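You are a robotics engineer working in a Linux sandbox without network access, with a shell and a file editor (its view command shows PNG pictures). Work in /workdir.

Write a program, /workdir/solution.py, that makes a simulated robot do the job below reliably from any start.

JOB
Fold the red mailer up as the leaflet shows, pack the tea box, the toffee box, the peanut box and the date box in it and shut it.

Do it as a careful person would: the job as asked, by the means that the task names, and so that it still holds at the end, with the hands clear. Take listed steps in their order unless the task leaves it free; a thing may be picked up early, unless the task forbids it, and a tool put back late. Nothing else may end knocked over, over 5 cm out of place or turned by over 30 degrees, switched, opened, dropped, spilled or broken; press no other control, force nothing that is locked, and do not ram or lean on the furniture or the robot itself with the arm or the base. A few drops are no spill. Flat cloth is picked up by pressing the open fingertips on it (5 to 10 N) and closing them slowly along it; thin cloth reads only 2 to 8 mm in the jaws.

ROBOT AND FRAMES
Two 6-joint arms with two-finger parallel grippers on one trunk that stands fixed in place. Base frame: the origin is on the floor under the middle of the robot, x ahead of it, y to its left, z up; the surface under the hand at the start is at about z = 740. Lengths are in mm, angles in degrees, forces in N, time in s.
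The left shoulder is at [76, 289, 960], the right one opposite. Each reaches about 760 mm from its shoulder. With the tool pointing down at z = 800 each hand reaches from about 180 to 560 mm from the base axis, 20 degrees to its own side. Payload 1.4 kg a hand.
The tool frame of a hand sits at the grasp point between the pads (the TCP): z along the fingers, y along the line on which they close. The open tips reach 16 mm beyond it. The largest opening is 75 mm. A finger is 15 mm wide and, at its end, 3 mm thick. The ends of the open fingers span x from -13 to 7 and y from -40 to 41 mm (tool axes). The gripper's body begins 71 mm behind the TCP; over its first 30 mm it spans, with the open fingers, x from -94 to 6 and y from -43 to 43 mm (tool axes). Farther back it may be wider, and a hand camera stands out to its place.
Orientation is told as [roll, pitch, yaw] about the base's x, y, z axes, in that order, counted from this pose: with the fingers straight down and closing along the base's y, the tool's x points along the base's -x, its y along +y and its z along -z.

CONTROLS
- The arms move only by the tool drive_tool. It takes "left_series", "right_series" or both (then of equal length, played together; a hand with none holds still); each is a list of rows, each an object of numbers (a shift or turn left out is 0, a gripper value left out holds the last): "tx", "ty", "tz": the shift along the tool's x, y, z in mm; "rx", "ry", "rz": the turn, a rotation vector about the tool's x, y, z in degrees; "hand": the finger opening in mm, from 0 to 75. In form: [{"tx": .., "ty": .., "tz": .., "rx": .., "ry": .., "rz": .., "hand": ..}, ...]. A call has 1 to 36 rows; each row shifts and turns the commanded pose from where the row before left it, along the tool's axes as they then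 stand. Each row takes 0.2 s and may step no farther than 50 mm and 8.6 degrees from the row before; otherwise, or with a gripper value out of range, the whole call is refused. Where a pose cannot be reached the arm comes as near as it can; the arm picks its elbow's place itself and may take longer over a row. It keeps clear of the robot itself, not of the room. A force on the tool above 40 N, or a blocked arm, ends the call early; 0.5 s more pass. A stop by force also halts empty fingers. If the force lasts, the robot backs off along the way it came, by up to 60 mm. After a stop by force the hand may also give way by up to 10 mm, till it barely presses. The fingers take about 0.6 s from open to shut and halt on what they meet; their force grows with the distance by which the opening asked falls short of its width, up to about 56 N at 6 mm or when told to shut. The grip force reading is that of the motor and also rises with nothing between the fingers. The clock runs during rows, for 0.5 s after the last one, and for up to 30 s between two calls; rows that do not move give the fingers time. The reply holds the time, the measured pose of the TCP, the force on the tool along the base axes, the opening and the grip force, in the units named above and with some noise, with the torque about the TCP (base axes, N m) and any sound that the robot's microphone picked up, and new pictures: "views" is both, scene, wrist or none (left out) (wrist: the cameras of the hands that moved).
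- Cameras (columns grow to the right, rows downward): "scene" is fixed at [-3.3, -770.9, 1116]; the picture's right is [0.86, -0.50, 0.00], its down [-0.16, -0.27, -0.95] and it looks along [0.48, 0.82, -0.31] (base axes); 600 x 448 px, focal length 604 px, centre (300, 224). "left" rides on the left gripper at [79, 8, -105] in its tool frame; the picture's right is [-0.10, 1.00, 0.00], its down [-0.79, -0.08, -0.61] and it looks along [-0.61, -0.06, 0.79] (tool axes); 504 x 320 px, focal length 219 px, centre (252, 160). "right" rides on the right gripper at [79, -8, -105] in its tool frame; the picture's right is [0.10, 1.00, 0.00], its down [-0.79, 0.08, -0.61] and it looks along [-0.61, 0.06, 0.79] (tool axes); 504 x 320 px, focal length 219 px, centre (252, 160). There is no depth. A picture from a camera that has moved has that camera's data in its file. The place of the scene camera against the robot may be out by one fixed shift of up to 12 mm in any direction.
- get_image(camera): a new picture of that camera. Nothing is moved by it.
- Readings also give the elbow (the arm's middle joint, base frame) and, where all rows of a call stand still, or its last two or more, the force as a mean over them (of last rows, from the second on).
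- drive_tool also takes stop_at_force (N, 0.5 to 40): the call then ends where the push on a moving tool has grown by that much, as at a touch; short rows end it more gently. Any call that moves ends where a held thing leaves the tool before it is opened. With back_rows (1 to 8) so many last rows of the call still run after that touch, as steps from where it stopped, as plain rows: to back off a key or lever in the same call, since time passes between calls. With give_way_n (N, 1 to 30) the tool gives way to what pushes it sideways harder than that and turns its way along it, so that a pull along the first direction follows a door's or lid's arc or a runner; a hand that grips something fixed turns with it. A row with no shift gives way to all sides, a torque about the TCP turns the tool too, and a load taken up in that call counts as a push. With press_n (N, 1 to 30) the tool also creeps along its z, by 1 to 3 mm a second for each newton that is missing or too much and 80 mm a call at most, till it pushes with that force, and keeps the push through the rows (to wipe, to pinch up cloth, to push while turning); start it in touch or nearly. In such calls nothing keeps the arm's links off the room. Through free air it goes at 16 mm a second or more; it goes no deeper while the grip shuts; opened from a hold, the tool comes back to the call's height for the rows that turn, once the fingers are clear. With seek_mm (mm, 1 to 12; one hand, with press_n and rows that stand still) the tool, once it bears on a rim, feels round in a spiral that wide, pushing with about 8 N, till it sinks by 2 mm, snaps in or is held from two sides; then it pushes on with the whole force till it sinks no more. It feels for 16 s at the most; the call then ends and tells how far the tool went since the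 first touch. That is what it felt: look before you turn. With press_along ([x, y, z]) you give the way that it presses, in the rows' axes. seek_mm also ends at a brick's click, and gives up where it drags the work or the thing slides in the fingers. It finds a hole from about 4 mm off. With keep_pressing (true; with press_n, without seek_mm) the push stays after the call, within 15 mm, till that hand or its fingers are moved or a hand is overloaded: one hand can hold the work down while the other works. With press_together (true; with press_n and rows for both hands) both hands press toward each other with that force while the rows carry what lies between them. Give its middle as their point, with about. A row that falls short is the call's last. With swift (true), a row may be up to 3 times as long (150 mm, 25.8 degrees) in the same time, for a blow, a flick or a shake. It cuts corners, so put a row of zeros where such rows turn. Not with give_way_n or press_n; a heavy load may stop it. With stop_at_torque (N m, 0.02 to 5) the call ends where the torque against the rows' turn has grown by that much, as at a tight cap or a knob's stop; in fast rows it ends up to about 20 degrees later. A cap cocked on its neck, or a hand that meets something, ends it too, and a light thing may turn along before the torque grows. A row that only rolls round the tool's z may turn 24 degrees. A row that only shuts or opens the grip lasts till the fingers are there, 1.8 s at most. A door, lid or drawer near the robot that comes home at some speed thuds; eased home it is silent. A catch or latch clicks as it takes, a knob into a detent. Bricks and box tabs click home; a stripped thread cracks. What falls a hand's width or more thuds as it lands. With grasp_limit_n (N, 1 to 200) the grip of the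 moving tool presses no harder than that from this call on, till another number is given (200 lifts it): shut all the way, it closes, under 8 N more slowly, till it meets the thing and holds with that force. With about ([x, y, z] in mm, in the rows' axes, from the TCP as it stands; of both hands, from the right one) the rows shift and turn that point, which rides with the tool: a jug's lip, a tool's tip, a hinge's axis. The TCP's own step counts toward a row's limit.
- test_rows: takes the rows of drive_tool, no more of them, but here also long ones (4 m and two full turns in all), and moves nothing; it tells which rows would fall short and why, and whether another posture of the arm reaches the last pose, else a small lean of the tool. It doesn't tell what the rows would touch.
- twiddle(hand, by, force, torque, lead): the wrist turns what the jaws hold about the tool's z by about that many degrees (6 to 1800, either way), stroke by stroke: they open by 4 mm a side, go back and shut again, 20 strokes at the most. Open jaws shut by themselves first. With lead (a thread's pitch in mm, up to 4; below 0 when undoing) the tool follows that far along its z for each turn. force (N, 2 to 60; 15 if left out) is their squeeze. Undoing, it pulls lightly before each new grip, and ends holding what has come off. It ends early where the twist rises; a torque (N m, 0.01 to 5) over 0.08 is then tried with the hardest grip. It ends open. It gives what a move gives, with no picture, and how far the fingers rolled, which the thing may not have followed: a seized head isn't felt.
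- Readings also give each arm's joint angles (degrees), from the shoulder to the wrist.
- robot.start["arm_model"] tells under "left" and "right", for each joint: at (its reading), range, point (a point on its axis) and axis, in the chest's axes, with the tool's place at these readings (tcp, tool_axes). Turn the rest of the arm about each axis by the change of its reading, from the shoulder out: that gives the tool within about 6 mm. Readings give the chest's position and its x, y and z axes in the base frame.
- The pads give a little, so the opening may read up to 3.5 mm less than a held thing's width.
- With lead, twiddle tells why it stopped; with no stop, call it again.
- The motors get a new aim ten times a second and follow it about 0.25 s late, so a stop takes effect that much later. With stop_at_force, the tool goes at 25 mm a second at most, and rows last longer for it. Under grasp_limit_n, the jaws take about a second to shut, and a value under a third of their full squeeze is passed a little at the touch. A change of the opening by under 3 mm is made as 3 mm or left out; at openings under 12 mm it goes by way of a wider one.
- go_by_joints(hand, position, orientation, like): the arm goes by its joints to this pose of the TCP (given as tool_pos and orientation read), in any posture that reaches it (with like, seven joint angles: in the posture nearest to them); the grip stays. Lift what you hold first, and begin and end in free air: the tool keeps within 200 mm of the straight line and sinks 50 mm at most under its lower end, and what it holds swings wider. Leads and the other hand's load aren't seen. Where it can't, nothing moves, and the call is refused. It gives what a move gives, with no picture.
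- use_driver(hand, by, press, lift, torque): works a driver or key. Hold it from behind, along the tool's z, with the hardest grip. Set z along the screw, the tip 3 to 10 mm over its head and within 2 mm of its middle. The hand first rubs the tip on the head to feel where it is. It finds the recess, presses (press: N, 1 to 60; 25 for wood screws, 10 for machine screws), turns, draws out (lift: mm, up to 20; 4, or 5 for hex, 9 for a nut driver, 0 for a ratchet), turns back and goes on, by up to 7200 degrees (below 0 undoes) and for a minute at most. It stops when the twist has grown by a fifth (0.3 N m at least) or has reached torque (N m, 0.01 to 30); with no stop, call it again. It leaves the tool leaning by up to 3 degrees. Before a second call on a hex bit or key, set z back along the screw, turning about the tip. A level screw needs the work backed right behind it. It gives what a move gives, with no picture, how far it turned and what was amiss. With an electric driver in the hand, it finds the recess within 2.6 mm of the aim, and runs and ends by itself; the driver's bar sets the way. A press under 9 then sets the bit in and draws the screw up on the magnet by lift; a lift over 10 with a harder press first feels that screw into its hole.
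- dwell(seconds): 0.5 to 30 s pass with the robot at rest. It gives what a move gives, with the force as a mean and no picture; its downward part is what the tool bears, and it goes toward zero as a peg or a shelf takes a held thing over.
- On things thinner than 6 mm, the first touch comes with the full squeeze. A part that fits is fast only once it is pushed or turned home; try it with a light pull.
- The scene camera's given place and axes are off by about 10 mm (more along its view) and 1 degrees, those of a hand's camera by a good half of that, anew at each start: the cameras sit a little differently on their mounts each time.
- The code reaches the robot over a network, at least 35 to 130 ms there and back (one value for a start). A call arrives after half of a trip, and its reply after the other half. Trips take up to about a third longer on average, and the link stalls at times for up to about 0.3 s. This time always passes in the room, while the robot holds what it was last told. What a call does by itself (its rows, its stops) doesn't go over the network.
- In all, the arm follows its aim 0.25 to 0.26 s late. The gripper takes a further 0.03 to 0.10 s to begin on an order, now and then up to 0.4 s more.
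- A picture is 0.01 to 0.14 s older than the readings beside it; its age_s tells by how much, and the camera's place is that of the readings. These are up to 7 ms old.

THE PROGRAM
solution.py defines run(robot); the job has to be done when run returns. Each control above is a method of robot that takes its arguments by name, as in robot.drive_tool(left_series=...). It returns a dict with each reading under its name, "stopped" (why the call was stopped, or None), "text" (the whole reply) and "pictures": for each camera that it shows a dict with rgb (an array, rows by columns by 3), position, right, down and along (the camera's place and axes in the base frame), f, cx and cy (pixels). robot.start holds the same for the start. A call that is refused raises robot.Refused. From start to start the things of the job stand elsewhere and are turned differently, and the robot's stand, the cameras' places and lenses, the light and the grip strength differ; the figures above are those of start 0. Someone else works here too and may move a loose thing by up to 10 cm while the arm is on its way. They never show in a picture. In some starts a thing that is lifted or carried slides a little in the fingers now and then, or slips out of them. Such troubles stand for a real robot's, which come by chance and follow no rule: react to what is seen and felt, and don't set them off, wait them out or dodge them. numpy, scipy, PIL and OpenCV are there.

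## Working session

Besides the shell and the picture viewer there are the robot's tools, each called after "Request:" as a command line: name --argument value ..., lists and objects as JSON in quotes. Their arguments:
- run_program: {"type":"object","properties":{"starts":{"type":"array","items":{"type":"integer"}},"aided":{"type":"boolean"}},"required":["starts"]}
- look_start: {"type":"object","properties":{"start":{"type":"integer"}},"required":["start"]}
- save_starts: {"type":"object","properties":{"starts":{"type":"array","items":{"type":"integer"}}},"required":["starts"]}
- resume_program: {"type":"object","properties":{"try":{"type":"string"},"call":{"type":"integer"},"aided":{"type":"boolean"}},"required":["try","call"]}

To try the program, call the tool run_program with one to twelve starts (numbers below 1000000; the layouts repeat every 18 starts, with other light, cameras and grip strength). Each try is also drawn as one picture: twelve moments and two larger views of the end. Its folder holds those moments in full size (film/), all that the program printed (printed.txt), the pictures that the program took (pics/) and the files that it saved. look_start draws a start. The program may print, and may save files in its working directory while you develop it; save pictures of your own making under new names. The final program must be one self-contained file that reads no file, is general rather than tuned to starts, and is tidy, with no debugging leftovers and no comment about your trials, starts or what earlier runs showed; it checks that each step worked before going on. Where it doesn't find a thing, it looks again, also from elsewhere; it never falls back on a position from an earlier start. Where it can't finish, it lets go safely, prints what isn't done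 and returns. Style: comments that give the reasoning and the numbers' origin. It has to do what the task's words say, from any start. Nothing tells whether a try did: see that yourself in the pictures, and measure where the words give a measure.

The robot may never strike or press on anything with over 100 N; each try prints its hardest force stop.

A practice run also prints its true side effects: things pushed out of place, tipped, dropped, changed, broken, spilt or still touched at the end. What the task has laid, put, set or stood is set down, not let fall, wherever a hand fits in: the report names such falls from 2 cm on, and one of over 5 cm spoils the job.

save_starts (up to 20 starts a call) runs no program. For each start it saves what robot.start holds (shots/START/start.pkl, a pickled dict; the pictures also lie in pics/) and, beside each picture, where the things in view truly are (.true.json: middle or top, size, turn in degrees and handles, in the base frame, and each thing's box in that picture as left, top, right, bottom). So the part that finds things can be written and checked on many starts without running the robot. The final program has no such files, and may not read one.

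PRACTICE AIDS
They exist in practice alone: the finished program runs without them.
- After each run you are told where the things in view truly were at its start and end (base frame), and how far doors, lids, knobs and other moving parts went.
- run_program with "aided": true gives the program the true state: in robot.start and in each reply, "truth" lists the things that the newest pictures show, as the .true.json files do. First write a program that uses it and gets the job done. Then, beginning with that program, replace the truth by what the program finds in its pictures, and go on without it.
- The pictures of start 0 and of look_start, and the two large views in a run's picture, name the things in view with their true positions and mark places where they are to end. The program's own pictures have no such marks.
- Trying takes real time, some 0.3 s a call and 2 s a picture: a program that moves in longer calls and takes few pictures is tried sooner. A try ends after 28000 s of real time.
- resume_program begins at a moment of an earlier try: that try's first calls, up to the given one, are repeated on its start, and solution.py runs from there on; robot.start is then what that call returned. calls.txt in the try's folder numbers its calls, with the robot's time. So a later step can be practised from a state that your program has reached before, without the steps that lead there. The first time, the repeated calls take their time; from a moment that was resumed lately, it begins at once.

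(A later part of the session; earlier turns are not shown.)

Request:
run_program --starts '[17]' --aided true

```text
start 17: the program ran to its end; ended at 15 s after 19 calls; force stops 0; side effects: none; picture: runs/002_start17/film.png
truly, at the start (base frame, mm): red mailer middle [432.0, 25.0, 741.0], turned -90.0 degrees; tea box middle [442.0, 459.0, 749.0], turned -10.0 degrees; red mailer inside top [436.0, 25.0, 743.0], turned -90.0 degrees; toffee box middle [561.0, 333.0, 749.0], turned 17.0 degrees; peanut box middle [483.0, -364.0, 749.0], turned -113.0 degrees; date box middle [665.0, -302.0, 749.0], turned 169.0 degrees; red mailer left front ear middle [352.0, 137.0, 741.0], turned to -0.0 degrees (shut 90.0, open 0.0); red mailer front wall middle [351.0, 25.0, 741.0], turned to 0.0 degrees (shut 90.0, open 0.0); red mailer left outer wall middle [433.0, 149.0, 741.0], turned to -0.0 degrees (shut 90.0, open 0.0); red mailer left wall top middle [433.0, 182.0, 741.0], turned to -0.0 degrees (shut 90.0, open 0.0); red mailer left inner wall middle [433.0, 215.0, 741.0], turned to -0.0 degrees (shut 90.0, open 0.0); red mailer left back ear middle [513.0, 137.0, 741.0], turned to 0.0 degrees (shut 90.0, open 0.0); red mailer right front ear middle [351.0, -88.0, 741.0], turned to -0.0 degrees (shut 90.0, open 0.0); red mailer back wall middle [514.0, 24.0, 741.0], turned to -0.0 degrees (shut 90.0, open 0.0); red mailer right outer wall middle [432.0, -99.0, 741.0], turned to -0.0 degrees (shut 90.0, open 0.0); red mailer left lid wing middle [595.0, 128.0, 741.0], turned to 0.0 degrees (shut 90.0, open 0.0)
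truly, at the end (base frame, mm): red mailer middle [432.0, 25.0, 741.0], turned -90.0 degrees; tea box middle [442.0, 459.0, 749.0], turned -10.0 degrees; red mailer inside top [436.0, 25.0, 743.0], turned -90.0 degrees; toffee box middle [561.0, 333.0, 749.0], turned 17.0 degrees; peanut box middle [483.0, -364.0, 749.0], turned -113.0 degrees; date box middle [665.0, -302.0, 749.0], turned 169.0 degrees; red mailer left front ear middle [352.0, 137.0, 741.0], turned to -0.0 degrees (shut 90.0, open 0.0); red mailer left outer wall middle [433.0, 149.0, 741.0], turned to -0.0 degrees (shut 90.0, open 0.0); red mailer left wall top middle [433.0, 182.0, 741.0], turned to -0.0 degrees (shut 90.0, open 0.0); red mailer front wall middle [351.0, 25.0, 741.0], turned to 0.0 degrees (shut 90.0, open 0.0); red mailer left inner wall middle [433.0, 215.0, 741.0], turned to -0.0 degrees (shut 90.0, open 0.0); red mailer left back ear middle [513.0, 137.0, 741.0], turned to 0.0 degrees (shut 90.0, open 0.0); red mailer back wall middle [514.0, 24.0, 741.0], turned to -0.0 degrees (shut 90.0, open 0.0); red mailer right front ear middle [351.0, -88.0, 741.0], turned to -0.0 degrees (shut 90.0, open 0.0); red mailer right outer wall middle [432.0, -99.0, 741.0], turned to -0.0 degrees (shut 90.0, open 0.0); red mailer left lid wing middle [595.0, 128.0, 741.0], turned to 0.0 degrees (shut 90.0, open 0.0)
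truly, parts that move: red mailer left front ear turns from 90 (shut) to 0 (open) degrees: -0 at the start, -0 to -0 on the way, -0 at the end; red mailer front wall turns from 90 (shut) to 0 (open) degrees: 0 at the start, 0 to 0 on the way, 0 at the end; red mailer left outer wall turns from 90 (shut) to 0 (open) degrees: -0 at the start, -0 to -0 on the way, -0 at the end; red mailer left wall top turns from 90 (shut) to 0 (open) degrees: -0 at the start, -0 to -0 on the way, -0 at the end; red mailer left inner wall turns from 90 (shut) to 0 (open) degrees: -0 at the start, -0 to -0 on the way, -0 at the end; red mailer left back ear turns from 90 (shut) to 0 (open) degrees: 0 at the start, 0 to 0 on the way, 0 at the end; red mailer right front ear turns from 90 (shut) to 0 (open) degrees: -0 at the start, -0 to -0 on the way, -0 at the end; red mailer back wall turns from 90 (shut) to 0 (open) degrees: -0 at the start, -0 to -0 on the way, -0 at the end
, 'now': -0.0, 'shut_open': [90.0, 0.0]}, {'name': 'red mailer left wall top', 'centre': [433.0, 182.0, 741.0], 'moves': 'turns', 'axis': [1.0, 0.0, 0.0], 'pivot': [433.0, 179.0, 741.0], 'now': -0.0, 'shut_open': [90.0, 0.0]}, {'name': 'red mailer front wall', 'centre': [351.0, 25.0, 741.0], 'moves': 'turns', 'axis': [0.0, 1.0, 0.0], 'pivot': [381.0, 25.0, 741.0], 'now': 0.0, 'shut_open': [90.0, 0.0]}, {'name': 'red mailer left inner wall', 'centre': [433.0, 215.0, 741.0], 'handles': [[433.0, 238.0, 741.0]], 'moves': 'turns', 'axis': [1.0, 0.0, 0.0], 'pivot': [433.0, 186.0, 741.0], 'now': -0.0, 'shut_open': [90.0, 0.0]}, {'name': 'red mailer left back ear', 'centre': [513.0, 137.0, 741.0], 'handles': [[509.0, 154.0, 741.0]], 'moves': 'turns', 'axis': [1.0, 0.0, 0.0], 'pivot': [515.0, 114.0, 741.0], 'now': 0.0, 'shut_open':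 [90.0, 0.0]}, {'name': 'red mailer back wall', 'centre': [514.0, 24.0, 741.0], 'moves': 'turns', 'axis': [0.0, -1.0, 0.0], 'pivot': [484.0, 24.0, 741.0], 'now': -0.0, 'shut_open': [90.0, 0.0]}, {'name': 'red mailer right front ear', 'centre': [351.0, -88.0, 741.0], 'handles': [[355.0, -105.0, 741.0]], 'moves': 'turns', 'axis': [-1.0, 0.0, 0.0], 'pivot': [349.0, -65.0, 741.0], 'now': -0.0, 'shut_open': [90.0, 0.0]}, {'name': 'red mailer right outer wall', 'centre': [432.0, -99.0, 741.0], 'moves': 'turns', 'axis': [-1.0, 0.0, 0.0], 'pivot': [432.0, -69.0, 741.0], 'now': -0.0, 'shut_open': [90.0, 0.0]}, {'name': 'red mailer left lid wing', 'centre': [595.0, 128.0, 741.0], 'handles': [[605.0, 150.0, 741.0]], 'moves': 'turns', 'axis': [1.0, 0.0, 0.0], 'pivot': [593.0, 106.0, 741.0], 'now': 0.0, 'shut_open': [90.0, 0.0]}], 'pictures': {}}
dict_keys(['stopped', 'text', 'taken', 'truth', 'pictures']) taken
clock: 14.6
left_tool_pos: [346.7, 127.3, 1006.0]
left_orientation: [-0.3, 0.3, 0.1]
left_wrist_force: [2.1, -0.9, 0.7]
left_mean force: [2.2, -0.62, 1.19]
left_torque: [0.03, 0.03, -0.06]
left_opening: 74.9
left_grip_force: 0.0
left_joint angles: [27.4, 23.4, 0.0, 70.3, 86.4, 89.6, 27.5]
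left_elbow: [170.8, 242.0, 1201.9]
right_tool_pos: [269.8, -450.9, 1007.4]
right_orientation: [-1.2, 0.1, -0.1]
right_wrist_force: [0.7, -0.3, 0.2]
right_mean force: [-0.04, -0.02, -0.11]
right_torque: [-0.02, 0.03, 0.02]
right_opening: 74.9
right_grip_force: 0.1
right_joint angles: [-30.1, 4.8, 0.0, 93.4, 81.3, 91.1, -30.1]
right_elbow: [96.1, -321.0, 1223.0]
chest position: [-0.3, -0.0, 960.0]
chest axes: [[1.0, 0.0, 0.0], [0.0, 1.0, 0.0], [0.0, 0.0, 1.0]]
```

```bash
cd /workdir; ls -R runs; cut -c1-700 runs/002_start17/printed.txt | grep -v -E "^(left|right|chest)"; cat runs/002_start17/calls.txt | cut -c1-200
```

```text
runs:
002_start17

runs/002_start17:
calls.txt
film
film.png
pics
printed.txt
solution.py

runs/002_start17/film:
00_0s.png
01_0s.png
02_5s.png
03_5s.png
04_5s.png
05_5s.png
06_10s.png
07_10s.png
08_10s.png
09_10s.png
10_15s.png
11_15s.png

runs/002_start17/pics:
000_left.json
000_left.png
000_right.json
000_right.png
000_scene.json
000_scene.png
005_left.json
005_left.png
005_scene.json
005_scene.png
019_left.json
019_left.png
/workdir/runs/002_start17 ['.link', 'solution.py', 'printed.txt', 'pics'] solution.py True
['Refused', 'start']
dict_keys(['stopped', 'text', 'clock', 'left_tool_pos', 'left_orientation', 'left_wrist_force', 'left_torque', 'left_opening', 'left_grip_force', 'left_joint angles', 'left_elbow', 'right_tool_pos', 'right_orientation', 'right_wrist_force', 'right_torque', 'right_opening', 'right_grip_force', 'right_joint angles', 'right_elbow', 'chest position', 'chest axes', 'truth', 'pictures', 'arm_model'])
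[{'name': 'red mailer', 'centre': [432.0, 25.0, 741.0], 'size': [186.0, 103.0, 3.0], 'yaw': -90.0, 'tilt': 0, 'foot_top_z': [740.0, 743.0]}, {'name': 'tea box', 'centre': [442.0, 459.0, 749.0], 'size': [60.0, 36.0, 18.0], 'yaw': -10.0, 'tilt': 0, 'foot_top_z': [740.0, 758.0]}, {'name': 'red mailer inside', 'top': [436.0, 25.0, 743.0], 'size': [142.0, 76.0], 'yaw': -90.0}, {'name': 'toffee box', 'centre': [561.0, 333.0, 749.0], 'size': [60.0, 36.0, 18.0], 'yaw': 17.0, 'tilt': 0, 'foot_top_z': [740.0, 758.0]}, {'name': 'peanut box', 'centre': [483.0, -364.0, 749.0], 'size': [60.0, 36.0, 18.0], 'yaw': -113.0, 'tilt': 0, 'foot_top_z': [740.0, 758.0]}, {'name': 'date box', 'centre': [665.0, -302.
clock: 1.2
dict_keys(['stopped', 'text', 'clock', 'left_tool_pos', 'left_orientation', 'left_wrist_force', 'left_mean force', 'left_torque', 'left_opening', 'left_grip_force', 'left_joint angles', 'left_elbow', 'right_tool_pos', 'right_orientation', 'right_wrist_force', 'right_mean force', 'right_torque', 'right_opening', 'right_grip_force', 'right_joint angles', 'right_elbow', "left joints allow a turn about the tool's z of", 'chest position', 'chest axes', 'truth', 'pictures'])
1.9 [309.0, 127.1, 1008.6] [-0.4, 0.1, 0.1]
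2.7 [309.0, 127.1, 1008.6] [-0.4, 0.1, 0.1]
3.4 [309.0, 127.1, 1008.6] [-0.4, 0.1, 0.1]
clock: 4.6
dict_keys(['stopped', 'text', 'clock', 'left_tool_pos', 'left_orientation', 'left_wrist_force', 'left_torque', 'left_opening', 'left_grip_force', 'left_joint angles', 'left_elbow', 'left hand out of reach, approached as far as the arm can', 'right_tool_pos', 'right_orientation', 'right_wrist_force', 'right_torque', 'right_opening', 'right_grip_force', 'right_joint angles', 'right_elbow', "left joints allow a turn about the tool's z of", 'chest position', 'chest axes', 'truth', 'pictures'])
5.4 [361.3, 126.4, 1008.2] [-0.6, -0.4, 0.2]
6.1 [361.3, 126.4, 1008.2] [-0.6, -0.4, 0.2]
6.9 [361.3, 126.4, 1008.2] [-0.6, -0.4, 0.2]
7.6 [360.1, 126.7, 1006.7] [-0.4, -0.1, 0.2] [2.4, -1.6, 1.1]
8.4 [358.9, 126.0, 1006.5] [-0.4, 0.0, 0.0] [7.4, -2.4, 3.7]
9.1 [356.7, 126.9, 1006.0] [-0.3, 0.2, 0.1] [2.7, -0.6, 0.6]
9.9 [354.4, 127.3, 1005.9] [-0.3, 0.3, 0.1] [-0.2, 0.6, -2.1]
10.7 [352.5, 127.2, 1006.1] [-0.3, 0.2, 0.1] [5.1, -2.7, 2.8]
11.4 [350.2, 127.7, 1005.4] [-0.3, 0.3, 0.1] [2.6, -0.6, 0.9]
12.2 [349.0, 128.0, 1005.7] [-0.3, 0.3, 0.1] [2.8, -0.9, 0.9]
12.9 [346.7, 127.2, 1006.1] [-0.3, 0.3, 0.1] [3.0, -1.3, 1.1]
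{'stopped': None, 'text': 'left hand would fall short: row 1 (row 1: joint 4 at its end (1 is at the shoulder); short by 379.0 mm and 0.0 degrees; no clear posture reaches the last pose from here)', 'left hand would fall short': 'row 1 (row 1: joint 4 at its end (1 is at the shoulder); short by 379.0 mm and 0.0 degrees; no clear posture reaches the last pose from here)', 'truth': [{'name': 'red mailer', 'centre': [432.0, 25.0, 741.0], 'size': [186.0, 103.0, 3.0], 'yaw': -90.0, 'tilt': 0, 'foot_top_z': [740.0, 743.0]}, {'name': 'tea box', 'centre': [442.0, 459.0, 749.0], 'size': [60.0, 36.0, 18.0], 'yaw': -10.0, 'tilt': 0, 'foot_top_z': [740.0, 758.0]}, {'name': 'red mailer inside', 'top': [4
dict_keys(['stopped', 'text', 'taken', 'truth', 'pictures']) taken
clock: 14.6
1 1.2 s drive_tool
2 1.9 s drive_tool
3 2.7 s drive_tool
4 3.4 s drive_tool
5 4.6 s drive_tool
6 5.4 s drive_tool
7 6.1 s drive_tool
8 6.9 s drive_tool
9 7.6 s drive_tool
10 8.4 s drive_tool
11 9.1 s drive_tool
12 9.9 s drive_tool
13 10.7 s drive_tool
14 11.4 s drive_tool
15 12.2 s drive_tool
16 12.9 s drive_tool
17 13.0 s test_rows
18 13.0 s get_image
19 14.6 s dwell
```

View /workdir/runs/002_start17/film.png

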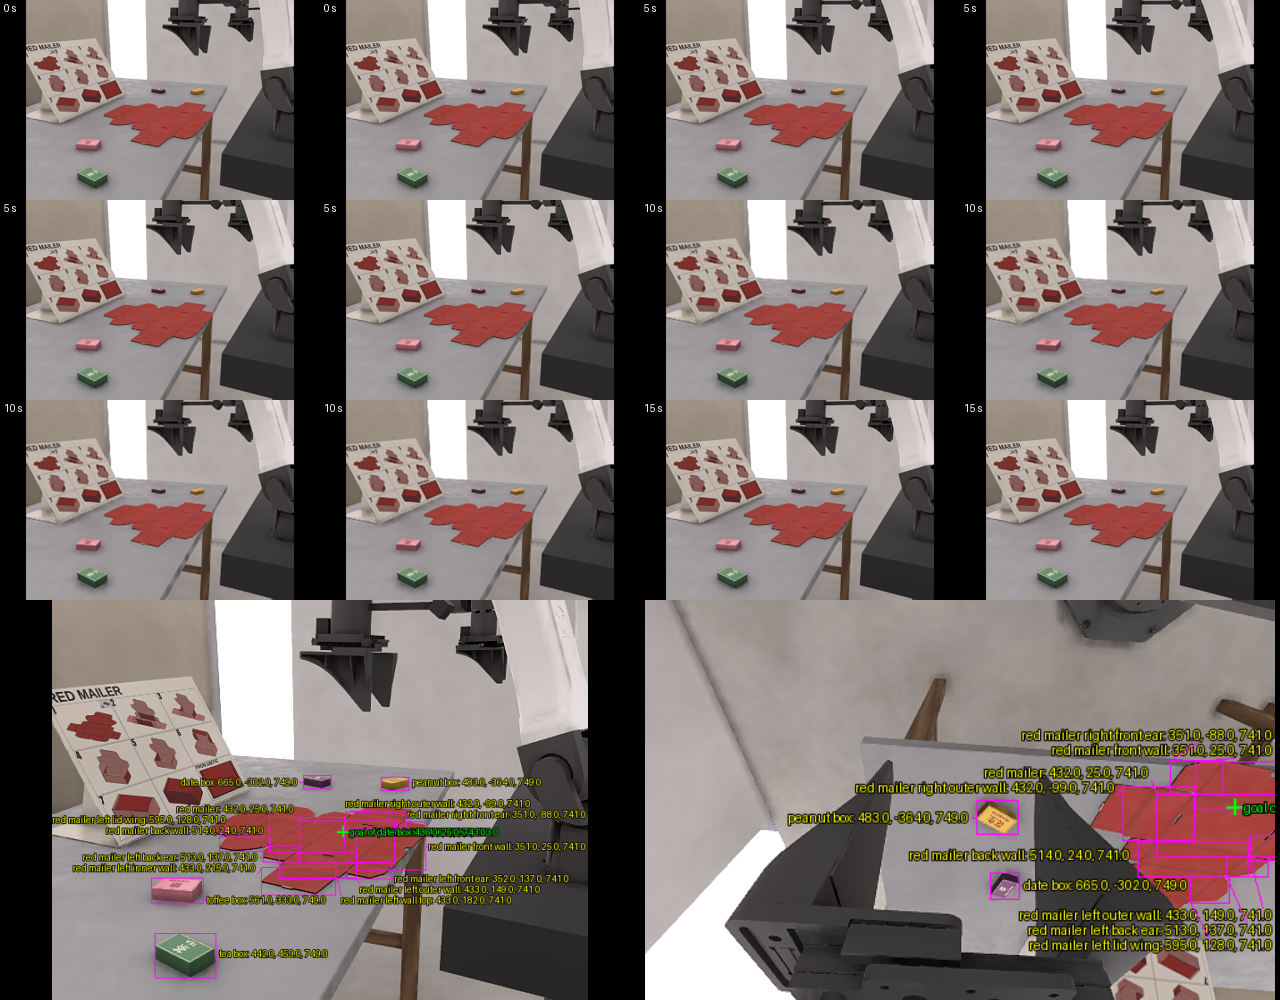

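```bash
mkdir -p /workdir/dev; cd /workdir; cat > dev/kin.py <<'E'
import numpy as np
from scipy.spatial.transform import Rotation as Rot
R0 = np.diag([-1.0, 1.0, -1.0])
def rx(a):
    a=np.radians(a); c,s=np.cos(a),np.sin(a); return np.array([[1,0,0],[0,c,-s],[0,s,c]])
def ry(a):
    a=np.radians(a); c,s=np.cos(a),np.sin(a); return np.array([[c,0,s],[0,1,0],[-s,0,c]])
def rz(a):
    a=np.radians(a); c,s=np.cos(a),np.sin(a); return np.array([[c,-s,0],[s,c,0],[0,0,1]])
def T(R=None,p=None):
    M=np.eye(4)
    if R is not None: M[:3,:3]=R
    if p is not None: M[:3,3]=p
    return M
def inv(M):
    return T(M[:3,:3].T, -M[:3,:3].T@M[:3,3])
def rpy2R(o): return rz(o[2])@ry(o[1])@rx(o[0])@R0
def R2rpy(R): return Rot.from_matrix(R@R0.T).as_euler('xyz',degrees=True)
def rv(R): return Rot.from_matrix(R).as_rotvec(degrees=True)
def Rv(v): return Rot.from_rotvec(v,degrees=True).as_matrix()
def unit(v):
    v=np.asarray(v,float); return v/np.linalg.norm(v)
SG={'left':1,'right':-1}
LIM=np.array([[-148,173],[-88,118],[2,175],[-88,88],[2,178],[-118,118]],float)
L1,L2,A2,L3,L4,OFF=264.0,252.24,13.76,74.0,166.3,44.0
def chain(side,q):
    """frames after each joint"""
    s=SG[side]
    F=[]
    M=T(rz(-s*q[0]),[60,300*s,960]); F.append(M)
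    M=M@T(ry(q[1]),[20,0,0]); F.append(M)
    M=M@T(ry(q[2]),[0,0,L1]); F.append(M)
    M=M@T(ry(q[3]),[-60,0,245]); F.append(M)
    M=M@T(rx(-s*(q[4]-90)),[0,0,L3]); F.append(M)
    M=M@T(rz(-s*q[5])); F.append(M)
    M=M@T(None,[OFF,0,L4]); F.append(M)
    return F
def fk(side,q): return chain(side,q)[-1]
def ik(side,M):
    s=SG[side]; R=M[:3,:3]
    W=M[:3,3]-L4*R[:,2]-OFF*R[:,0]-[60,300*s,960]
    az=np.degrees(np.arctan2(W[1],W[0]))
    Rl=rz(-az)@R; z=Rl[:,2]
    a=np.degrees(np.arcsin(np.clip(-z[1],-1,1)))
    tot=np.degrees(np.arctan2(z[0],z[2]))%360
    E=(ry(tot)@rx(a)).T@Rl
    q6=-s*np.degrees(np.arctan2(E[1,0],E[0,0]))
    r=np.hypot(W[0],W[1])-20-L3*np.sin(np.radians(tot)); h=W[2]-L3*np.cos(np.radians(tot))
    d=np.hypot(r,h)
    c=(d*d-L1*L1-L2*L2)/(2*L1*L2)
    over=max(0,d-L1-L2)
    e=np.arccos(np.clip(c,-1,1))
    q2=np.degrees(np.arctan2(r,h)-np.arctan2(L2*np.sin(e),L1+L2*np.cos(e)))
    q3=np.degrees(e)+A2
    q=np.array([-s*az,q2,q3,tot-q2-q3,90-s*a,q6])
    return q,over
def margin(side,M):
    q,over=ik(side,M)
    m=np.minimum(q-LIM[:,0],LIM[:,1]-q)
    m[2]=min(m[2],q[2]-A2-15)
    return m.min()-over
def q6(r,side):
    q=r[side+'_joint angles']; return np.array(q[:2]+q[3:],float)
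def pose(r,side): return T(rpy2R(r[side+'_orientation']),r[side+'_tool_pos'])
E
cat > tmp/t1.py <<'E'
import sys; sys.path.insert(0,'dev')
from kin import *
import pickle
np.set_printoptions(precision=2,suppress=True,linewidth=160)
for s in range(0,18,3):
    st=pickle.load(open(f'shots/{s}/start.pkl','rb'))
    for side in SG:
        am=st['arm_model'][side]; q=np.array(am['at'])[[0,1,3,4,5,6]]
        M=fk(side,q); P=pose(st,side)
        print(s,side,M[:3,3]-[0,0,960]-am['tcp'],M[:3,3]-P[:3,3],rv(M[:3,:3].T@P[:3,:3]),ik(side,M)[0]-q, st['chest position'])
        c=st['pictures'][side]; C=T(np.array([c['right'],c['down'],c['along']]).T,c['position'])
        X=inv(P)@C; print('    cam',X[:3,3],X[:3,:3].T.ravel(),c['f'],c['rgb'].shape)
E
python3 tmp/t1.py
```

```text
0 left [-0.04  0.06 -0.04] [ 0.06 -0.04 -0.24] [-0.01  0.01  0.02] [ 0. -0. -0.  0.  0.  0.] [-0.0, 0.1, 960.0]
    cam [  79.66    7.27 -103.39] [-0.1   1.   -0.   -0.79 -0.08 -0.61 -0.61 -0.06  0.79] 218.6 (320, 504, 3)
0 right [-0.02 -0.   -0.04] [ 0.28  0.3  -0.14] [0.03 0.01 0.03] [ 0. -0. -0.  0.  0.  0.] [-0.0, 0.1, 960.0]
    cam [  78.72   -7.97 -104.7 ] [ 0.1   1.   -0.   -0.79  0.08 -0.61 -0.61  0.06  0.79] 218.6 (320, 504, 3)
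3 left [-0.05 -0.01  0.01] [-0.15 -0.01 -0.09] [-0.03 -0.02 -0.05] [-0. -0. -0.  0.  0. -0.] [0.1, -0.2, 960.0]
    cam [  80.08    7.38 -103.35] [-0.1   1.    0.   -0.79 -0.08 -0.61 -0.61 -0.06  0.79] 218.6 (320, 504, 3)
3 right [ 0.03 -0.04  0.02] [0.23 0.06 0.12] [-0.03 -0.   -0.04] [ 0. -0. -0.  0.  0.  0.] [0.1, -0.2, 960.0]
    cam [  78.95   -8.   -104.8 ] [ 0.1   1.    0.   -0.79  0.08 -0.61 -0.61  0.06  0.79] 218.6 (320, 504, 3)
6 left [-0.03  0.05 -0.08] [-0.13  0.05  0.12] [-0.01 -0.    0.02] [-0. -0. -0.  0.  0. -0.] [0.0, -0.0, 960.0]
    cam [  80.12    7.27 -103.84] [-0.1   1.    0.   -0.79 -0.08 -0.61 -0.61 -0.06  0.79] 218.6 (320, 504, 3)
6 right [ 0.04 -0.04 -0.05] [-0.06  0.06 -0.05] [-0.05 -0.02  0.04] [-0. -0. -0.  0.  0. -0.] [0.0, -0.0, 960.0]
    cam [  79.36   -8.11 -104.77] [ 0.1   1.    0.   -0.79  0.08 -0.61 -0.61  0.06  0.79] 218.6 (320, 504, 3)
9 left [-0.05 -0.03  0.06] [-0.05  0.17 -0.04] [-0.04  0.    0.06] [ 0. -0. -0.  0.  0. -0.] [0.0, 0.1, 959.9]
    cam [  79.95    7.34 -103.52] [-0.1   1.    0.   -0.79 -0.08 -0.61 -0.61 -0.06  0.79] 218.6 (320, 504, 3)
9 right [-0.06 -0.03 -0.05] [ 0.34 -0.03 -0.05] [ 0.06 -0.05 -0.02] [-0. -0. -0.  0.  0. -0.] [0.0, 0.1, 959.9]
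    cam [  78.82   -8.15 -104.64] [ 0.1   1.    0.   -0.79  0.08 -0.61 -0.61  0.06  0.79] 218.6 (320, 504, 3)
12 left [ 0.03 -0.02 -0.02] [-0.17  0.08  0.18] [ 0.02 -0.02  0.02] [-0. -0. -0.  0.  0. -0.] [0.1, 0.0, 960.0]
    cam [  79.94    7.54 -103.84] [-0.1   1.   -0.   -0.79 -0.08 -0.61 -0.61 -0.06  0.79] 218.6 (320, 504, 3)
12 right [0.01 0.03 0.  ] [-0.09  0.13  0.1 ] [-0.04  0.04  0.05] [ 0. -0. -0.  0.  0.  0.] [0.1, 0.0, 960.0]
    cam [  79.28   -7.74 -104.79] [ 0.1   1.    0.   -0.79  0.08 -0.61 -0.61  0.06  0.79] 218.6 (320, 504, 3)
15 left [ 0.02 -0.05 -0.01] [ 0.12 -0.05  0.09] [-0.03  0.02 -0.03] [ 0. -0. -0.  0.  0.  0.] [-0.0, 0.1, 960.0]
    cam [  79.79    7.42 -103.39] [-0.1   1.    0.   -0.79 -0.08 -0.61 -0.61 -0.06  0.79] 218.6 (320, 504, 3)
15 right [ 0.08 -0.   -0.01] [ 0.08 -0.1  -0.11] [-0.04  0.05  0.02] [ 0. -0. -0.  0.  0.  0.] [-0.0, 0.1, 960.0]
    cam [  79.05   -8.19 -104.64] [ 0.1   1.    0.   -0.79  0.08 -0.61 -0.61  0.06  0.79] 218.6 (320, 504, 3)
```

```bash
cd /workdir; cat > dev/bot.py <<'E'
import pickle, time, os
import numpy as np
from kin import *
np.set_printoptions(precision=1,suppress=True,linewidth=170)
def tool(p, az=0, tilt=0, spin=0):
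    """fingers point down, leaned by tilt toward azimuth az; spin about the fingers (0: body away/up)"""
    return T(rz(az)@ry(-tilt)@R0@rz(spin), p)
def lerp(A,B,t):
    return T(A[:3,:3]@Rv(t*rv(A[:3,:3].T@B[:3,:3])), A[:3,3]+t*(B[:3,3]-A[:3,3]))
class Bot:
    def __init__(s,robot,state=None):
        s.robot=robot; s.r=robot.start; s.log=[dict(kind='start',r=robot.start)]
        s.cmd={h:pose(s.r,h) for h in SG}
        s.truth={}
        s.n=0
        if state:
            st=pickle.load(open(state,'rb')); s.cmd=st['cmd']
    def save(s):
        pickle.dump(s.log,open('log.pkl','wb'))
        pickle.dump(dict(cmd=s.cmd),open('state.pkl','wb'))
    def note(s,r):
        for t in r.get('truth') or []: s.truth[t['name'].replace('red mailer ','')]=t
    def call(s,name,**kw):
        t=time.time(); r=getattr(s.robot,name)(**kw); s.n+=1
        if 'left_tool_pos' in r: s.r=r
        s.note(r)
        s.log.append(dict(kind=name,kw=kw,r=r,cmd={h:s.cmd[h].copy() for h in SG},state=s.r if 'left_tool_pos' not in r else None,real=time.time()-t))
        return r
    def pose(s,h): return pose(s.r,h)
    def pic(s,cam): return s.call('get_image',camera=cam)['pictures'][cam]
    def steps(s,h,way,mm=40,deg=8):
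        out=[];A=s.cmd[h]
        for B in way:
            n=int(np.ceil(max(np.linalg.norm(B[:3,3]-A[:3,3])/mm,np.linalg.norm(rv(A[:3,:3].T@B[:3,:3]))/deg,1e-6)))
            out+=[lerp(A,B,(i+1)/n) for i in range(n)]; A=B
        return out
    def play(s,paths,hand=None,**kw):
        n=max(len(p) for p in paths.values())
        for k in range(0,n,36):
            a={}
            for h,P in paths.items():
                rows=[]
                for i in range(k,min(n,k+36)):
                    B=P[min(i,len(P)-1)]; D=inv(s.cmd[h])@B; v=rv(D[:3,:3])
                    row=dict(zip(('tx','ty','tz','rx','ry','rz'),map(float,[*D[:3,3],*v])))
                    if hand and h in hand: row['hand']=float(hand[h])
                    rows.append(row); s.cmd[h]=B
                a[h+'_series']=rows
            r=s.call('drive_tool',**a,**kw)
            odd=[k for k in r if k not in KNOWN]
            if r['stopped'] or odd: print('   !',r['stopped'],{k:r[k] for k in odd})
            if r['stopped']:
                for h in paths: s.cmd[h]=s.pose(h)
                break
        return r
    def go(s,mm=40,deg=8,hand=None,**kw):
        P={}
        for h in SG:
            if h in kw:
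                w=kw.pop(h); w=w if isinstance(w,list) else [w]
                P[h]=s.steps(h,w,mm,deg)
                m=min(margin(h,M) for M in P[h])
                if m<0: print('   ! margin',h,round(m,1))
        return s.play(P,hand,**kw)
    def grip(s,h,w,**kw): return s.play({h:[s.cmd[h]]},{h:w},**kw)
    def show(s,h,tag=''):
        P=s.pose(h); C=s.cmd[h]
        print(f"{s.n} t={s.r['clock']} {tag} {h} p={P[:3,3]} dp={P[:3,3]-C[:3,3]} dr={rv(P[:3,:3]@C[:3,:3].T)} F={s.r[h+'_wrist_force']} open={s.r[h+'_opening']} gf={s.r[h+'_grip_force']}")
    def angles(s,*keys):
        tr={t['name'].replace('red mailer ',''):t for t in s.r.get('truth') or []}
        s.truth.update(tr)
        m=s.truth.get('red mailer',{})
        print('      ',m.get('centre'),m.get('yaw'),m.get('tilt'),{k:t['now'] for k,t in tr.items() if 'now' in t and (abs(t['now'])>0.9 or k in keys)})
KNOWN={'stopped','text','clock','chest position','chest axes','truth','pictures'}|{h+'_'+k for h in SG for k in ['tool_pos','orientation','wrist_force','mean force','torque','opening','grip_force','joint angles','elbow']}|{h+" joints allow a turn about the tool's z of" for h in SG}
E
cat > solution.py <<'E'
import sys; sys.path.insert(0,'/workdir/dev')
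from bot import *
def run(robot):
    b=Bot(robot)
    try:
        b.go(right=tool([300,-330,900],0,0), left=tool([330,200,900],-20,10))
        for h,s in (('left',1),('right',-1)):
            c=np.array([432,25,0])
            for p,az,tilt,spin in [((-90,100,900),-35,0,0),((-60,60,850),-35,0,0),((-60,60,830),-35,0,50),((-60,60,830),-35,0,-50),((-20,20,850),-35,20,0),((0,0,830),-35,30,60),((0,0,830),-35,30,-60),
                                   ((60,60,830),-25,25,0),((120,60,830),-25,35,0),((0,150,830),-20,0,0),((0,150,830),-20,0,80),((-100,120,830),-35,-20,0),((0,100,830),-60,40,0),((0,100,830),-80,40,0),((-80,30,830),0,30,0)]:
                M=tool(c+[p[0],p[1]*s,p[2]],az*s,tilt,spin*s)
                if margin(h,M)<2: print('skip',p,az,tilt,spin,ik(h,M)); continue
                b.go(**{h:M},views='wrist'); b.show(h)
            b.go(**{h:tool([330,330*s,900],0,0)})
        for spin,op in [(0,75),(0,0),(45,75),(90,75),(90,0),(-45,75),(-90,0),(-90,75)]:
            M=tool([330,450,860],20,0,spin)
            b.go(left=M,hand={'left':op}); b.call('dwell',seconds=0.5); b.pic('scene'); b.pic('left'); b.show('left')
    finally: b.save()
E
```

```text
(no output)
```

Request:
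run_program --starts '[17]' --aided true

```text
start 17: the program ran to its end; ended at 93 s after 65 calls; force stops 0; side effects: none; picture: runs/003_start17/film.png
truly, at the start (base frame, mm): red mailer middle [432.0, 25.0, 741.0], turned -90.0 degrees; tea box middle [442.0, 459.0, 749.0], turned -10.0 degrees; red mailer inside top [436.0, 25.0, 743.0], turned -90.0 degrees; toffee box middle [561.0, 333.0, 749.0], turned 17.0 degrees; peanut box middle [483.0, -364.0, 749.0], turned -113.0 degrees; date box middle [665.0, -302.0, 749.0], turned 169.0 degrees; red mailer left front ear middle [352.0, 137.0, 741.0], turned to -0.0 degrees (shut 90.0, open 0.0); red mailer front wall middle [351.0, 25.0, 741.0], turned to 0.0 degrees (shut 90.0, open 0.0); red mailer left outer wall middle [433.0, 149.0, 741.0], turned to -0.0 degrees (shut 90.0, open 0.0); red mailer left wall top middle [433.0, 182.0, 741.0], turned to -0.0 degrees (shut 90.0, open 0.0); red mailer left inner wall middle [433.0, 215.0, 741.0], turned to -0.0 degrees (shut 90.0, open 0.0); red mailer left back ear middle [513.0, 137.0, 741.0], turned to 0.0 degrees (shut 90.0, open 0.0); red mailer right front ear middle [351.0, -88.0, 741.0], turned to -0.0 degrees (shut 90.0, open 0.0); red mailer back wall middle [514.0, 24.0, 741.0], turned to -0.0 degrees (shut 90.0, open 0.0); red mailer right outer wall middle [432.0, -99.0, 741.0], turned to -0.0 degrees (shut 90.0, open 0.0); red mailer left lid wing middle [595.0, 128.0, 741.0], turned to 0.0 degrees (shut 90.0, open 0.0)
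truly, at the end (base frame, mm): red mailer middle [432.0, 25.0, 741.0], turned -90.0 degrees; tea box middle [442.0, 459.0, 749.0], turned -10.0 degrees; red mailer inside top [436.0, 25.0, 743.0], turned -90.0 degrees; toffee box middle [561.0, 333.0, 749.0], turned 17.0 degrees; peanut box middle [483.0, -364.0, 749.0], turned -113.0 degrees; date box middle [665.0, -302.0, 749.0], turned 169.0 degrees; red mailer right inner wall middle [432.0, -166.0, 741.0], turned to -0.0 degrees (shut 90.0, open 0.0); red mailer right wall top middle [432.0, -133.0, 741.0], turned to -0.0 degrees (shut 90.0, open 0.0); red mailer left inner wall middle [433.0, 215.0, 741.0], turned to -0.0 degrees (shut 90.0, open 0.0); red mailer right front ear middle [351.0, -88.0, 741.0], turned to -0.0 degrees (shut 90.0, open 0.0); red mailer right outer wall middle [432.0, -99.0, 741.0], turned to -0.0 degrees (shut 90.0, open 0.0); red mailer left wall top middle [433.0, 182.0, 741.0], turned to -0.0 degrees (shut 90.0, open 0.0); red mailer left front ear middle [352.0, 137.0, 741.0], turned to -0.0 degrees (shut 90.0, open 0.0); red mailer left outer wall middle [433.0, 149.0, 741.0], turned to -0.0 degrees (shut 90.0, open 0.0); red mailer right back ear middle [512.0, -88.0, 741.0], turned to 0.0 degrees (shut 90.0, open 0.0); red mailer left back ear middle [513.0, 137.0, 741.0], turned to 0.0 degrees (shut 90.0, open 0.0)
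truly, parts that move: red mailer left front ear turns from 90 (shut) to 0 (open) degrees: -0 at the start, -0 to -0 on the way, -0 at the end; red mailer front wall turns from 90 (shut) to 0 (open) degrees: 0 at the start, 0 to 0 on the way, 0 at the end; red mailer left outer wall turns from 90 (shut) to 0 (open) degrees: -0 at the start, -0 to -0 on the way, -0 at the end; red mailer left wall top turns from 90 (shut) to 0 (open) degrees: -0 at the start, -0 to -0 on the way, -0 at the end; red mailer left inner wall turns from 90 (shut) to 0 (open) degrees: -0 at the start, -0 to -0 on the way, -0 at the end; red mailer left back ear turns from 90 (shut) to 0 (open) degrees: 0 at the start, 0 to 0 on the way, 0 at the end; red mailer right front ear turns from 90 (shut) to 0 (open) degrees: -0 at the start, -0 to -0 on the way, -0 at the end; red mailer back wall turns from 90 (shut) to 0 (open) degrees: -0 at the start, -0 to -0 on the way, -0 at the end
] dp=[-0.6 -2.2  1.5] dr=[ 0.   0.1 -0. ] F=[-8.7, -7.3, -0.8] open=74.9 gf=0.1
20 t=40.1  right p=[370.6 -36.5 826.9] dp=[-1.4 -1.5 -3.1] dr=[-0.6  0.4 -0.1] F=[0.7, -0.1, 0.1] open=74.9 gf=0.0
21 t=43.3  right p=[370.1 -35.9 827.2] dp=[-1.9 -0.9 -2.8] dr=[-0.4  0.7  0.3] F=[3.2, 3.3, -0.3] open=74.9 gf=0.0
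22 t=45.4  right p=[411.    2.8 846.1] dp=[-1.  -2.2 -3.9] dr=[-0.5  0.5 -0.4] F=[-5.6, -5.4, -1.9] open=74.9 gf=0.1
23 t=47.5  right p=[431.7  23.5 825.1] dp=[-0.3 -1.5 -4.9] dr=[-0.4  0.4 -0.1] F=[-1.1, -2.3, 0.7] open=74.9 gf=0.1
24 t=51.1  right p=[430.1  24.9 826.1] dp=[-1.9 -0.1 -3.9] dr=[-0.5  0.2  0.3] F=[3.0, 3.5, -0.6] open=74.9 gf=0.0
25 t=53.1  right p=[490.8 -32.  831.7] dp=[-1.2  3.   1.7] dr=[ 0.3 -0.1  0.3] F=[0.0, 0.7, 0.1] open=74.9 gf=0.0
26 t=54.0  right p=[550.5 -34.5 831.3] dp=[-1.5  0.5  1.3] dr=[ 0.1  0.3 -0.1] F=[-4.9, -2.2, 0.0] open=74.9 gf=0.1
27 t=55.6  right p=[ 431.3 -125.   828.6] dp=[-0.7  0.  -1.4] dr=[-0.4  0.3  0.1] F=[-8.5, -4.3, -0.1] open=74.9 gf=0.1
28 t=58.4  right p=[ 430.7 -126.   826.8] dp=[-1.3 -1.  -3.2] dr=[-0.4  0.4 -0.2] F=[4.3, 1.1, -1.2] open=74.9 gf=0.0
29 t=60.7  right p=[334.  -95.3 831. ] dp=[ 2.  -0.3  1. ] dr=[-0.1 -0.5  0. ] F=[1.9, 1.5, 0.0] open=74.9 gf=0.1
30 t=63.1  right p=[431.7 -75.  826.1] dp=[-0.3  0.  -3.9] dr=[-0.4  0.7 -0.3] F=[4.3, 1.7, -1.1] open=74.9 gf=0.1
31 t=64.3  right p=[431.7 -74.6 830.6] dp=[-0.3  0.4  0.6] dr=[-0.  -0.2 -0. ] F=[-5.5, -0.3, 0.4] open=74.9 gf=0.1
32 t=67.0  right p=[352.2  -5.9 831.3] dp=[ 0.2 -0.9  1.3] dr=[ 0.1 -0.1  0.1] F=[-4.7, -7.2, 0.0] open=74.9 gf=0.0
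37 t=71.8  left p=[325.8 450.4 860.9] dp=[-4.2  0.4  0.9] dr=[-0.   0.3  0.1] F=[-2.3, -1.0, -0.2] open=74.9 gf=0.0
41 t=74.1  left p=[327.  450.5 860.5] dp=[-3.   0.5  0.5] dr=[-0.1  0.2  0.1] F=[-0.9, -0.5, -0.1] open=0.0 gf=40.0
45 t=77.0  left p=[328.2 450.3 859.4] dp=[-1.8  0.3 -0.6] dr=[-0.1  0.3  0.1] F=[2.1, 1.7, 0.1] open=74.9 gf=0.1
49 t=80.0  left p=[328.9 450.9 859.5] dp=[-1.1  0.9 -0.5] dr=[-0.1  0.2  0.3] F=[1.6, 0.6, 0.0] open=74.9 gf=0.0
53 t=82.5  left p=[329.  450.6 860. ] dp=[-1.   0.6  0. ] dr=[-0.1  0.2  0.3] F=[1.3, 0.5, 0.2] open=0.0 gf=39.8
57 t=87.6  left p=[330.  450.4 858.6] dp=[ 0.   0.4 -1.4] dr=[-0.1  0.3 -0.1] F=[0.7, -0.1, -0.5] open=74.9 gf=0.0
61 t=90.5  left p=[329.5 449.8 859.2] dp=[-0.5 -0.2 -0.8] dr=[-0.1  0.4 -0.2] F=[0.9, 0.5, 0.3] open=0.0 gf=40.5
65 t=92.8  left p=[329.6 449.7 859.8] dp=[-0.4 -0.3 -0.2] dr=[ 0.1  0.1 -0.1] F=[1.9, 0.7, -0.1] open=74.9 gf=0.0
```

```bash
cd /workdir; cat > dev/mont.py <<'E'
import sys,glob,cv2,numpy as np,os
def mont(files,out,cols=3,scale=1.0,crop=None):
    ims=[]
    for f in files:
        im=cv2.imread(f) if isinstance(f,str) else f
        if crop: im=im[crop[1]:crop[3],crop[0]:crop[2]]
        im=cv2.resize(im,None,fx=scale,fy=scale,interpolation=cv2.INTER_CUBIC if scale>1 else cv2.INTER_AREA)
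        if isinstance(f,str): cv2.putText(im,os.path.basename(f)[:-4],(3,14),0,0.5,(0,255,255),1)
        ims.append(im)
    h=max(i.shape[0] for i in ims); w=max(i.shape[1] for i in ims)
    rows=(len(ims)+cols-1)//cols
    W=np.zeros((rows*h,cols*w,3),np.uint8)
    for k,i in enumerate(ims): W[k//cols*h:k//cols*h+i.shape[0],k%cols*w:k%cols*w+i.shape[1]]=i
    cv2.imwrite(out,W)
if __name__=='__main__':
    import argparse
    p=argparse.ArgumentParser(); p.add_argument('f',nargs='+'); p.add_argument('-c',type=int,default=3); p.add_argument('-s',type=float,default=1); p.add_argument('-x',default=None); p.add_argument('-o',default='/workdir/tmp/m.png')
    a=p.parse_args(); mont(a.f,a.o,a.c,a.s,[int(v) for v in a.x.split(',')] if a.x else None)
E
ls runs/003_start17/pics/*.png | xargs -n1 basename | tr '\n' ' '; python3 dev/mont.py $(ls runs/003_start17/pics/*left.png | sed -n '2,13p') ; python3 dev/mont.py $(ls runs/003_start17/pics/*scene.png | sed -n '2,9p') -c 4 -o tmp/m2.png -x 200,0,600,448
```

```text
000_left.png 000_right.png 000_scene.png 002_left.png 003_left.png 004_left.png 006_left.png 007_left.png 009_left.png 010_left.png 012_left.png 013_left.png 014_left.png 015_left.png 017_left.png 018_left.png 019_left.png 021_left.png 023_right.png 025_right.png 026_right.png 027_right.png 029_right.png 030_right.png 031_right.png 033_right.png 034_right.png 035_right.png 036_right.png 038_right.png 039_right.png 040_right.png 042_right.png 047_scene.png 048_left.png 051_scene.png 052_left.png 055_scene.png 056_left.png 059_scene.png 060_left.png 063_scene.png 064_left.png 068_scene.png 069_left.png 072_scene.png 073_left.png 076_scene.png 077_left.png 
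```

View /workdir/tmp/m.png

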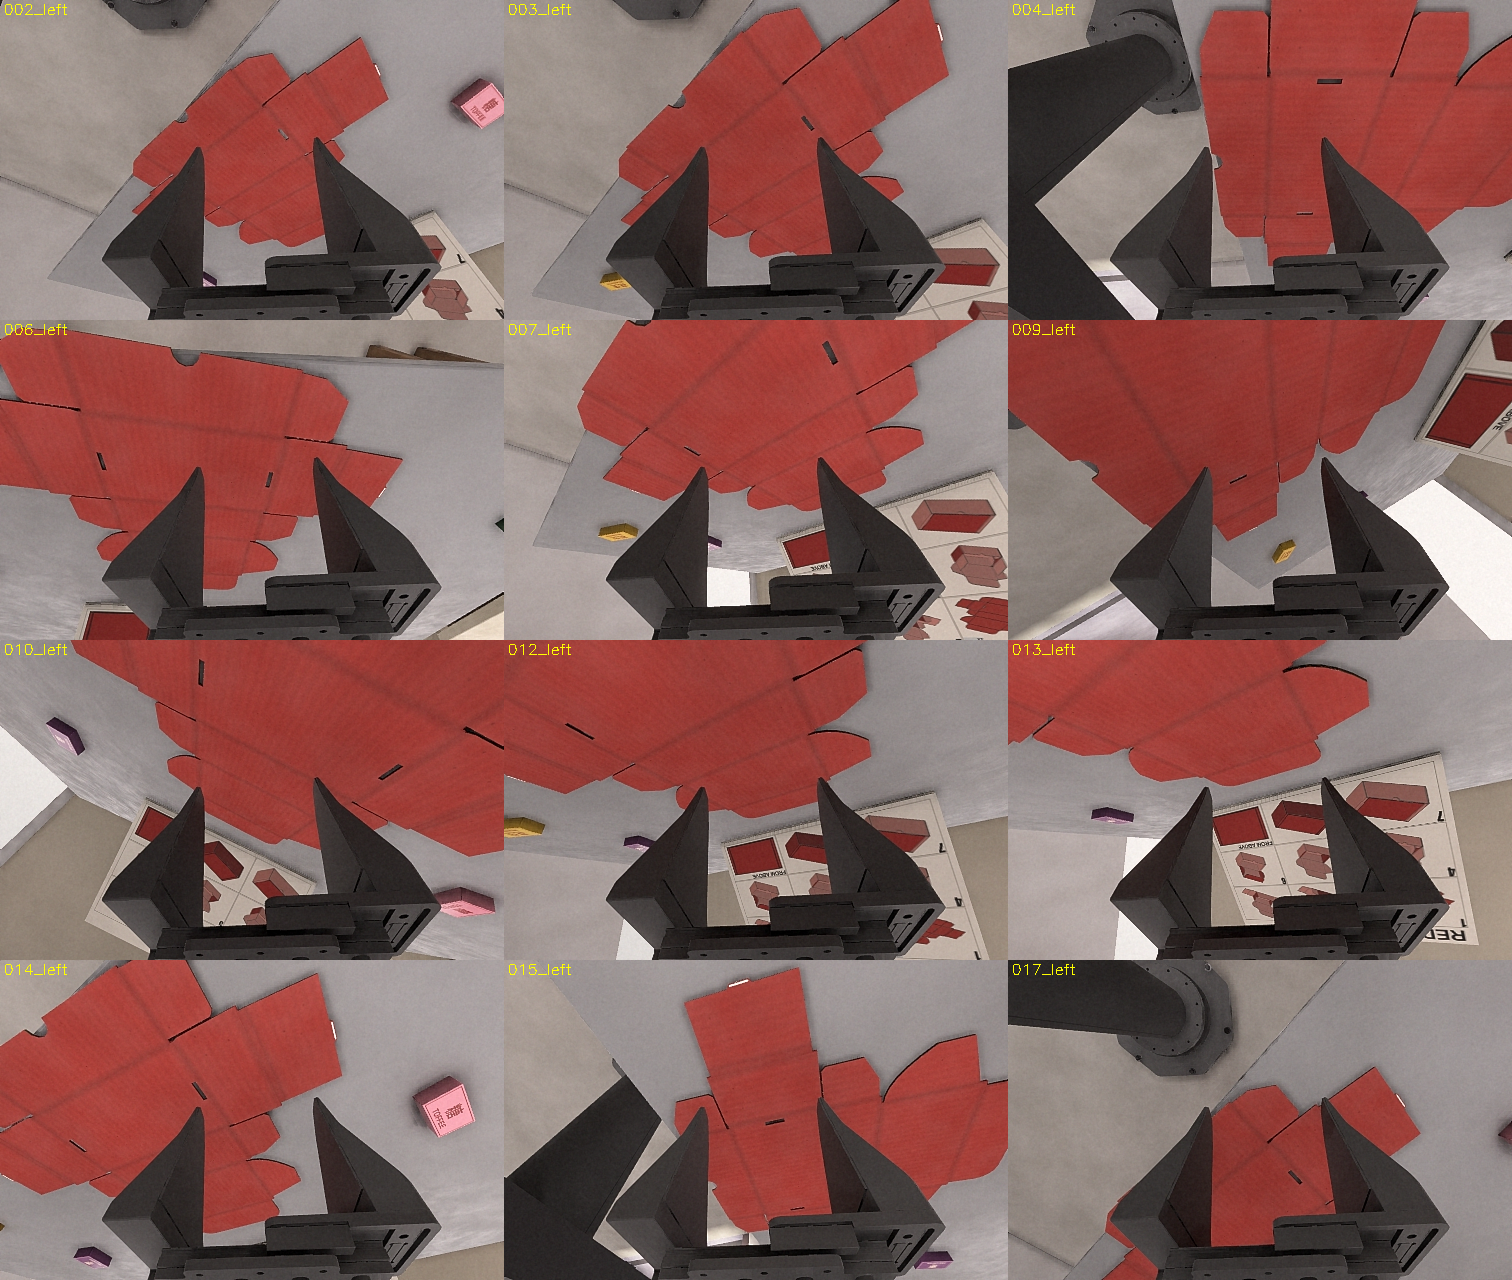

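View /workdir/tmp/m2.png

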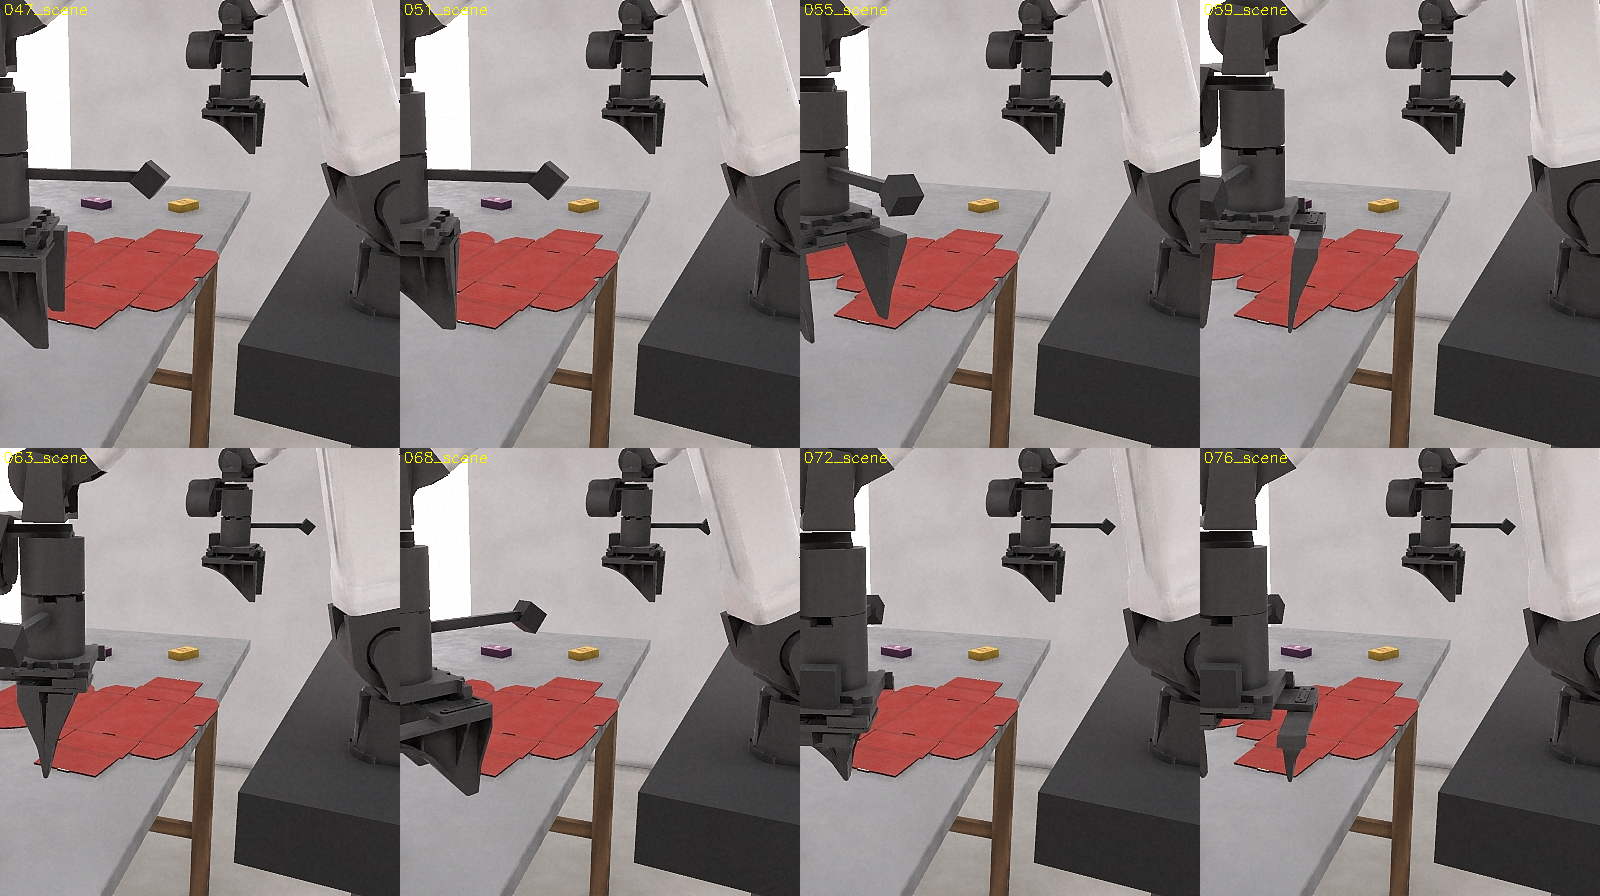

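```bash
cd /workdir; cat > tmp/rect.py <<'E'
import sys; sys.path.insert(0,'dev')
from kin import *
from mont import mont
import pickle,cv2
log=pickle.load(open('runs/003_start17/log.pkl','rb'))
def camT(c): return T(np.array([c['right'],c['down'],c['along']]).T,c['position'])
def rect(c,k=1.0):
    C=camT(c)
    v,u=np.mgrid[290:-140:-1/k,-250:250:1/k]
    P=np.stack([432.4+v,24.6-u,743+0*u],-1)
    Q=(P-C[:3,3])@C[:3,:3]
    mx=(Q[...,0]/Q[...,2]*c['f']+c['cx']-.5).astype('f4'); my=(Q[...,1]/Q[...,2]*c['f']+c['cy']-.5).astype('f4')
    mx[Q[...,2]<1]=-5
    return cv2.remap(c['rgb'],mx,my,cv2.INTER_CUBIC)[...,::-1].copy()
ims=[]
for i,e in enumerate(log):
    for n,c in e['r'].get('pictures',{}).items():
        if n!='scene' and 1<i<33:
            im=rect(c); cv2.putText(im,f'{i}{n}',(3,14),0,.5,(0,255,255)); 
            cv2.rectangle(im,(250-93,290-52),(250+93,290+52),(0,255,0),1)
            ims.append(im)
mont(ims[:12],'tmp/m.png',4,0.85)
E
python3 tmp/rect.py
```

```text
(no output)
```

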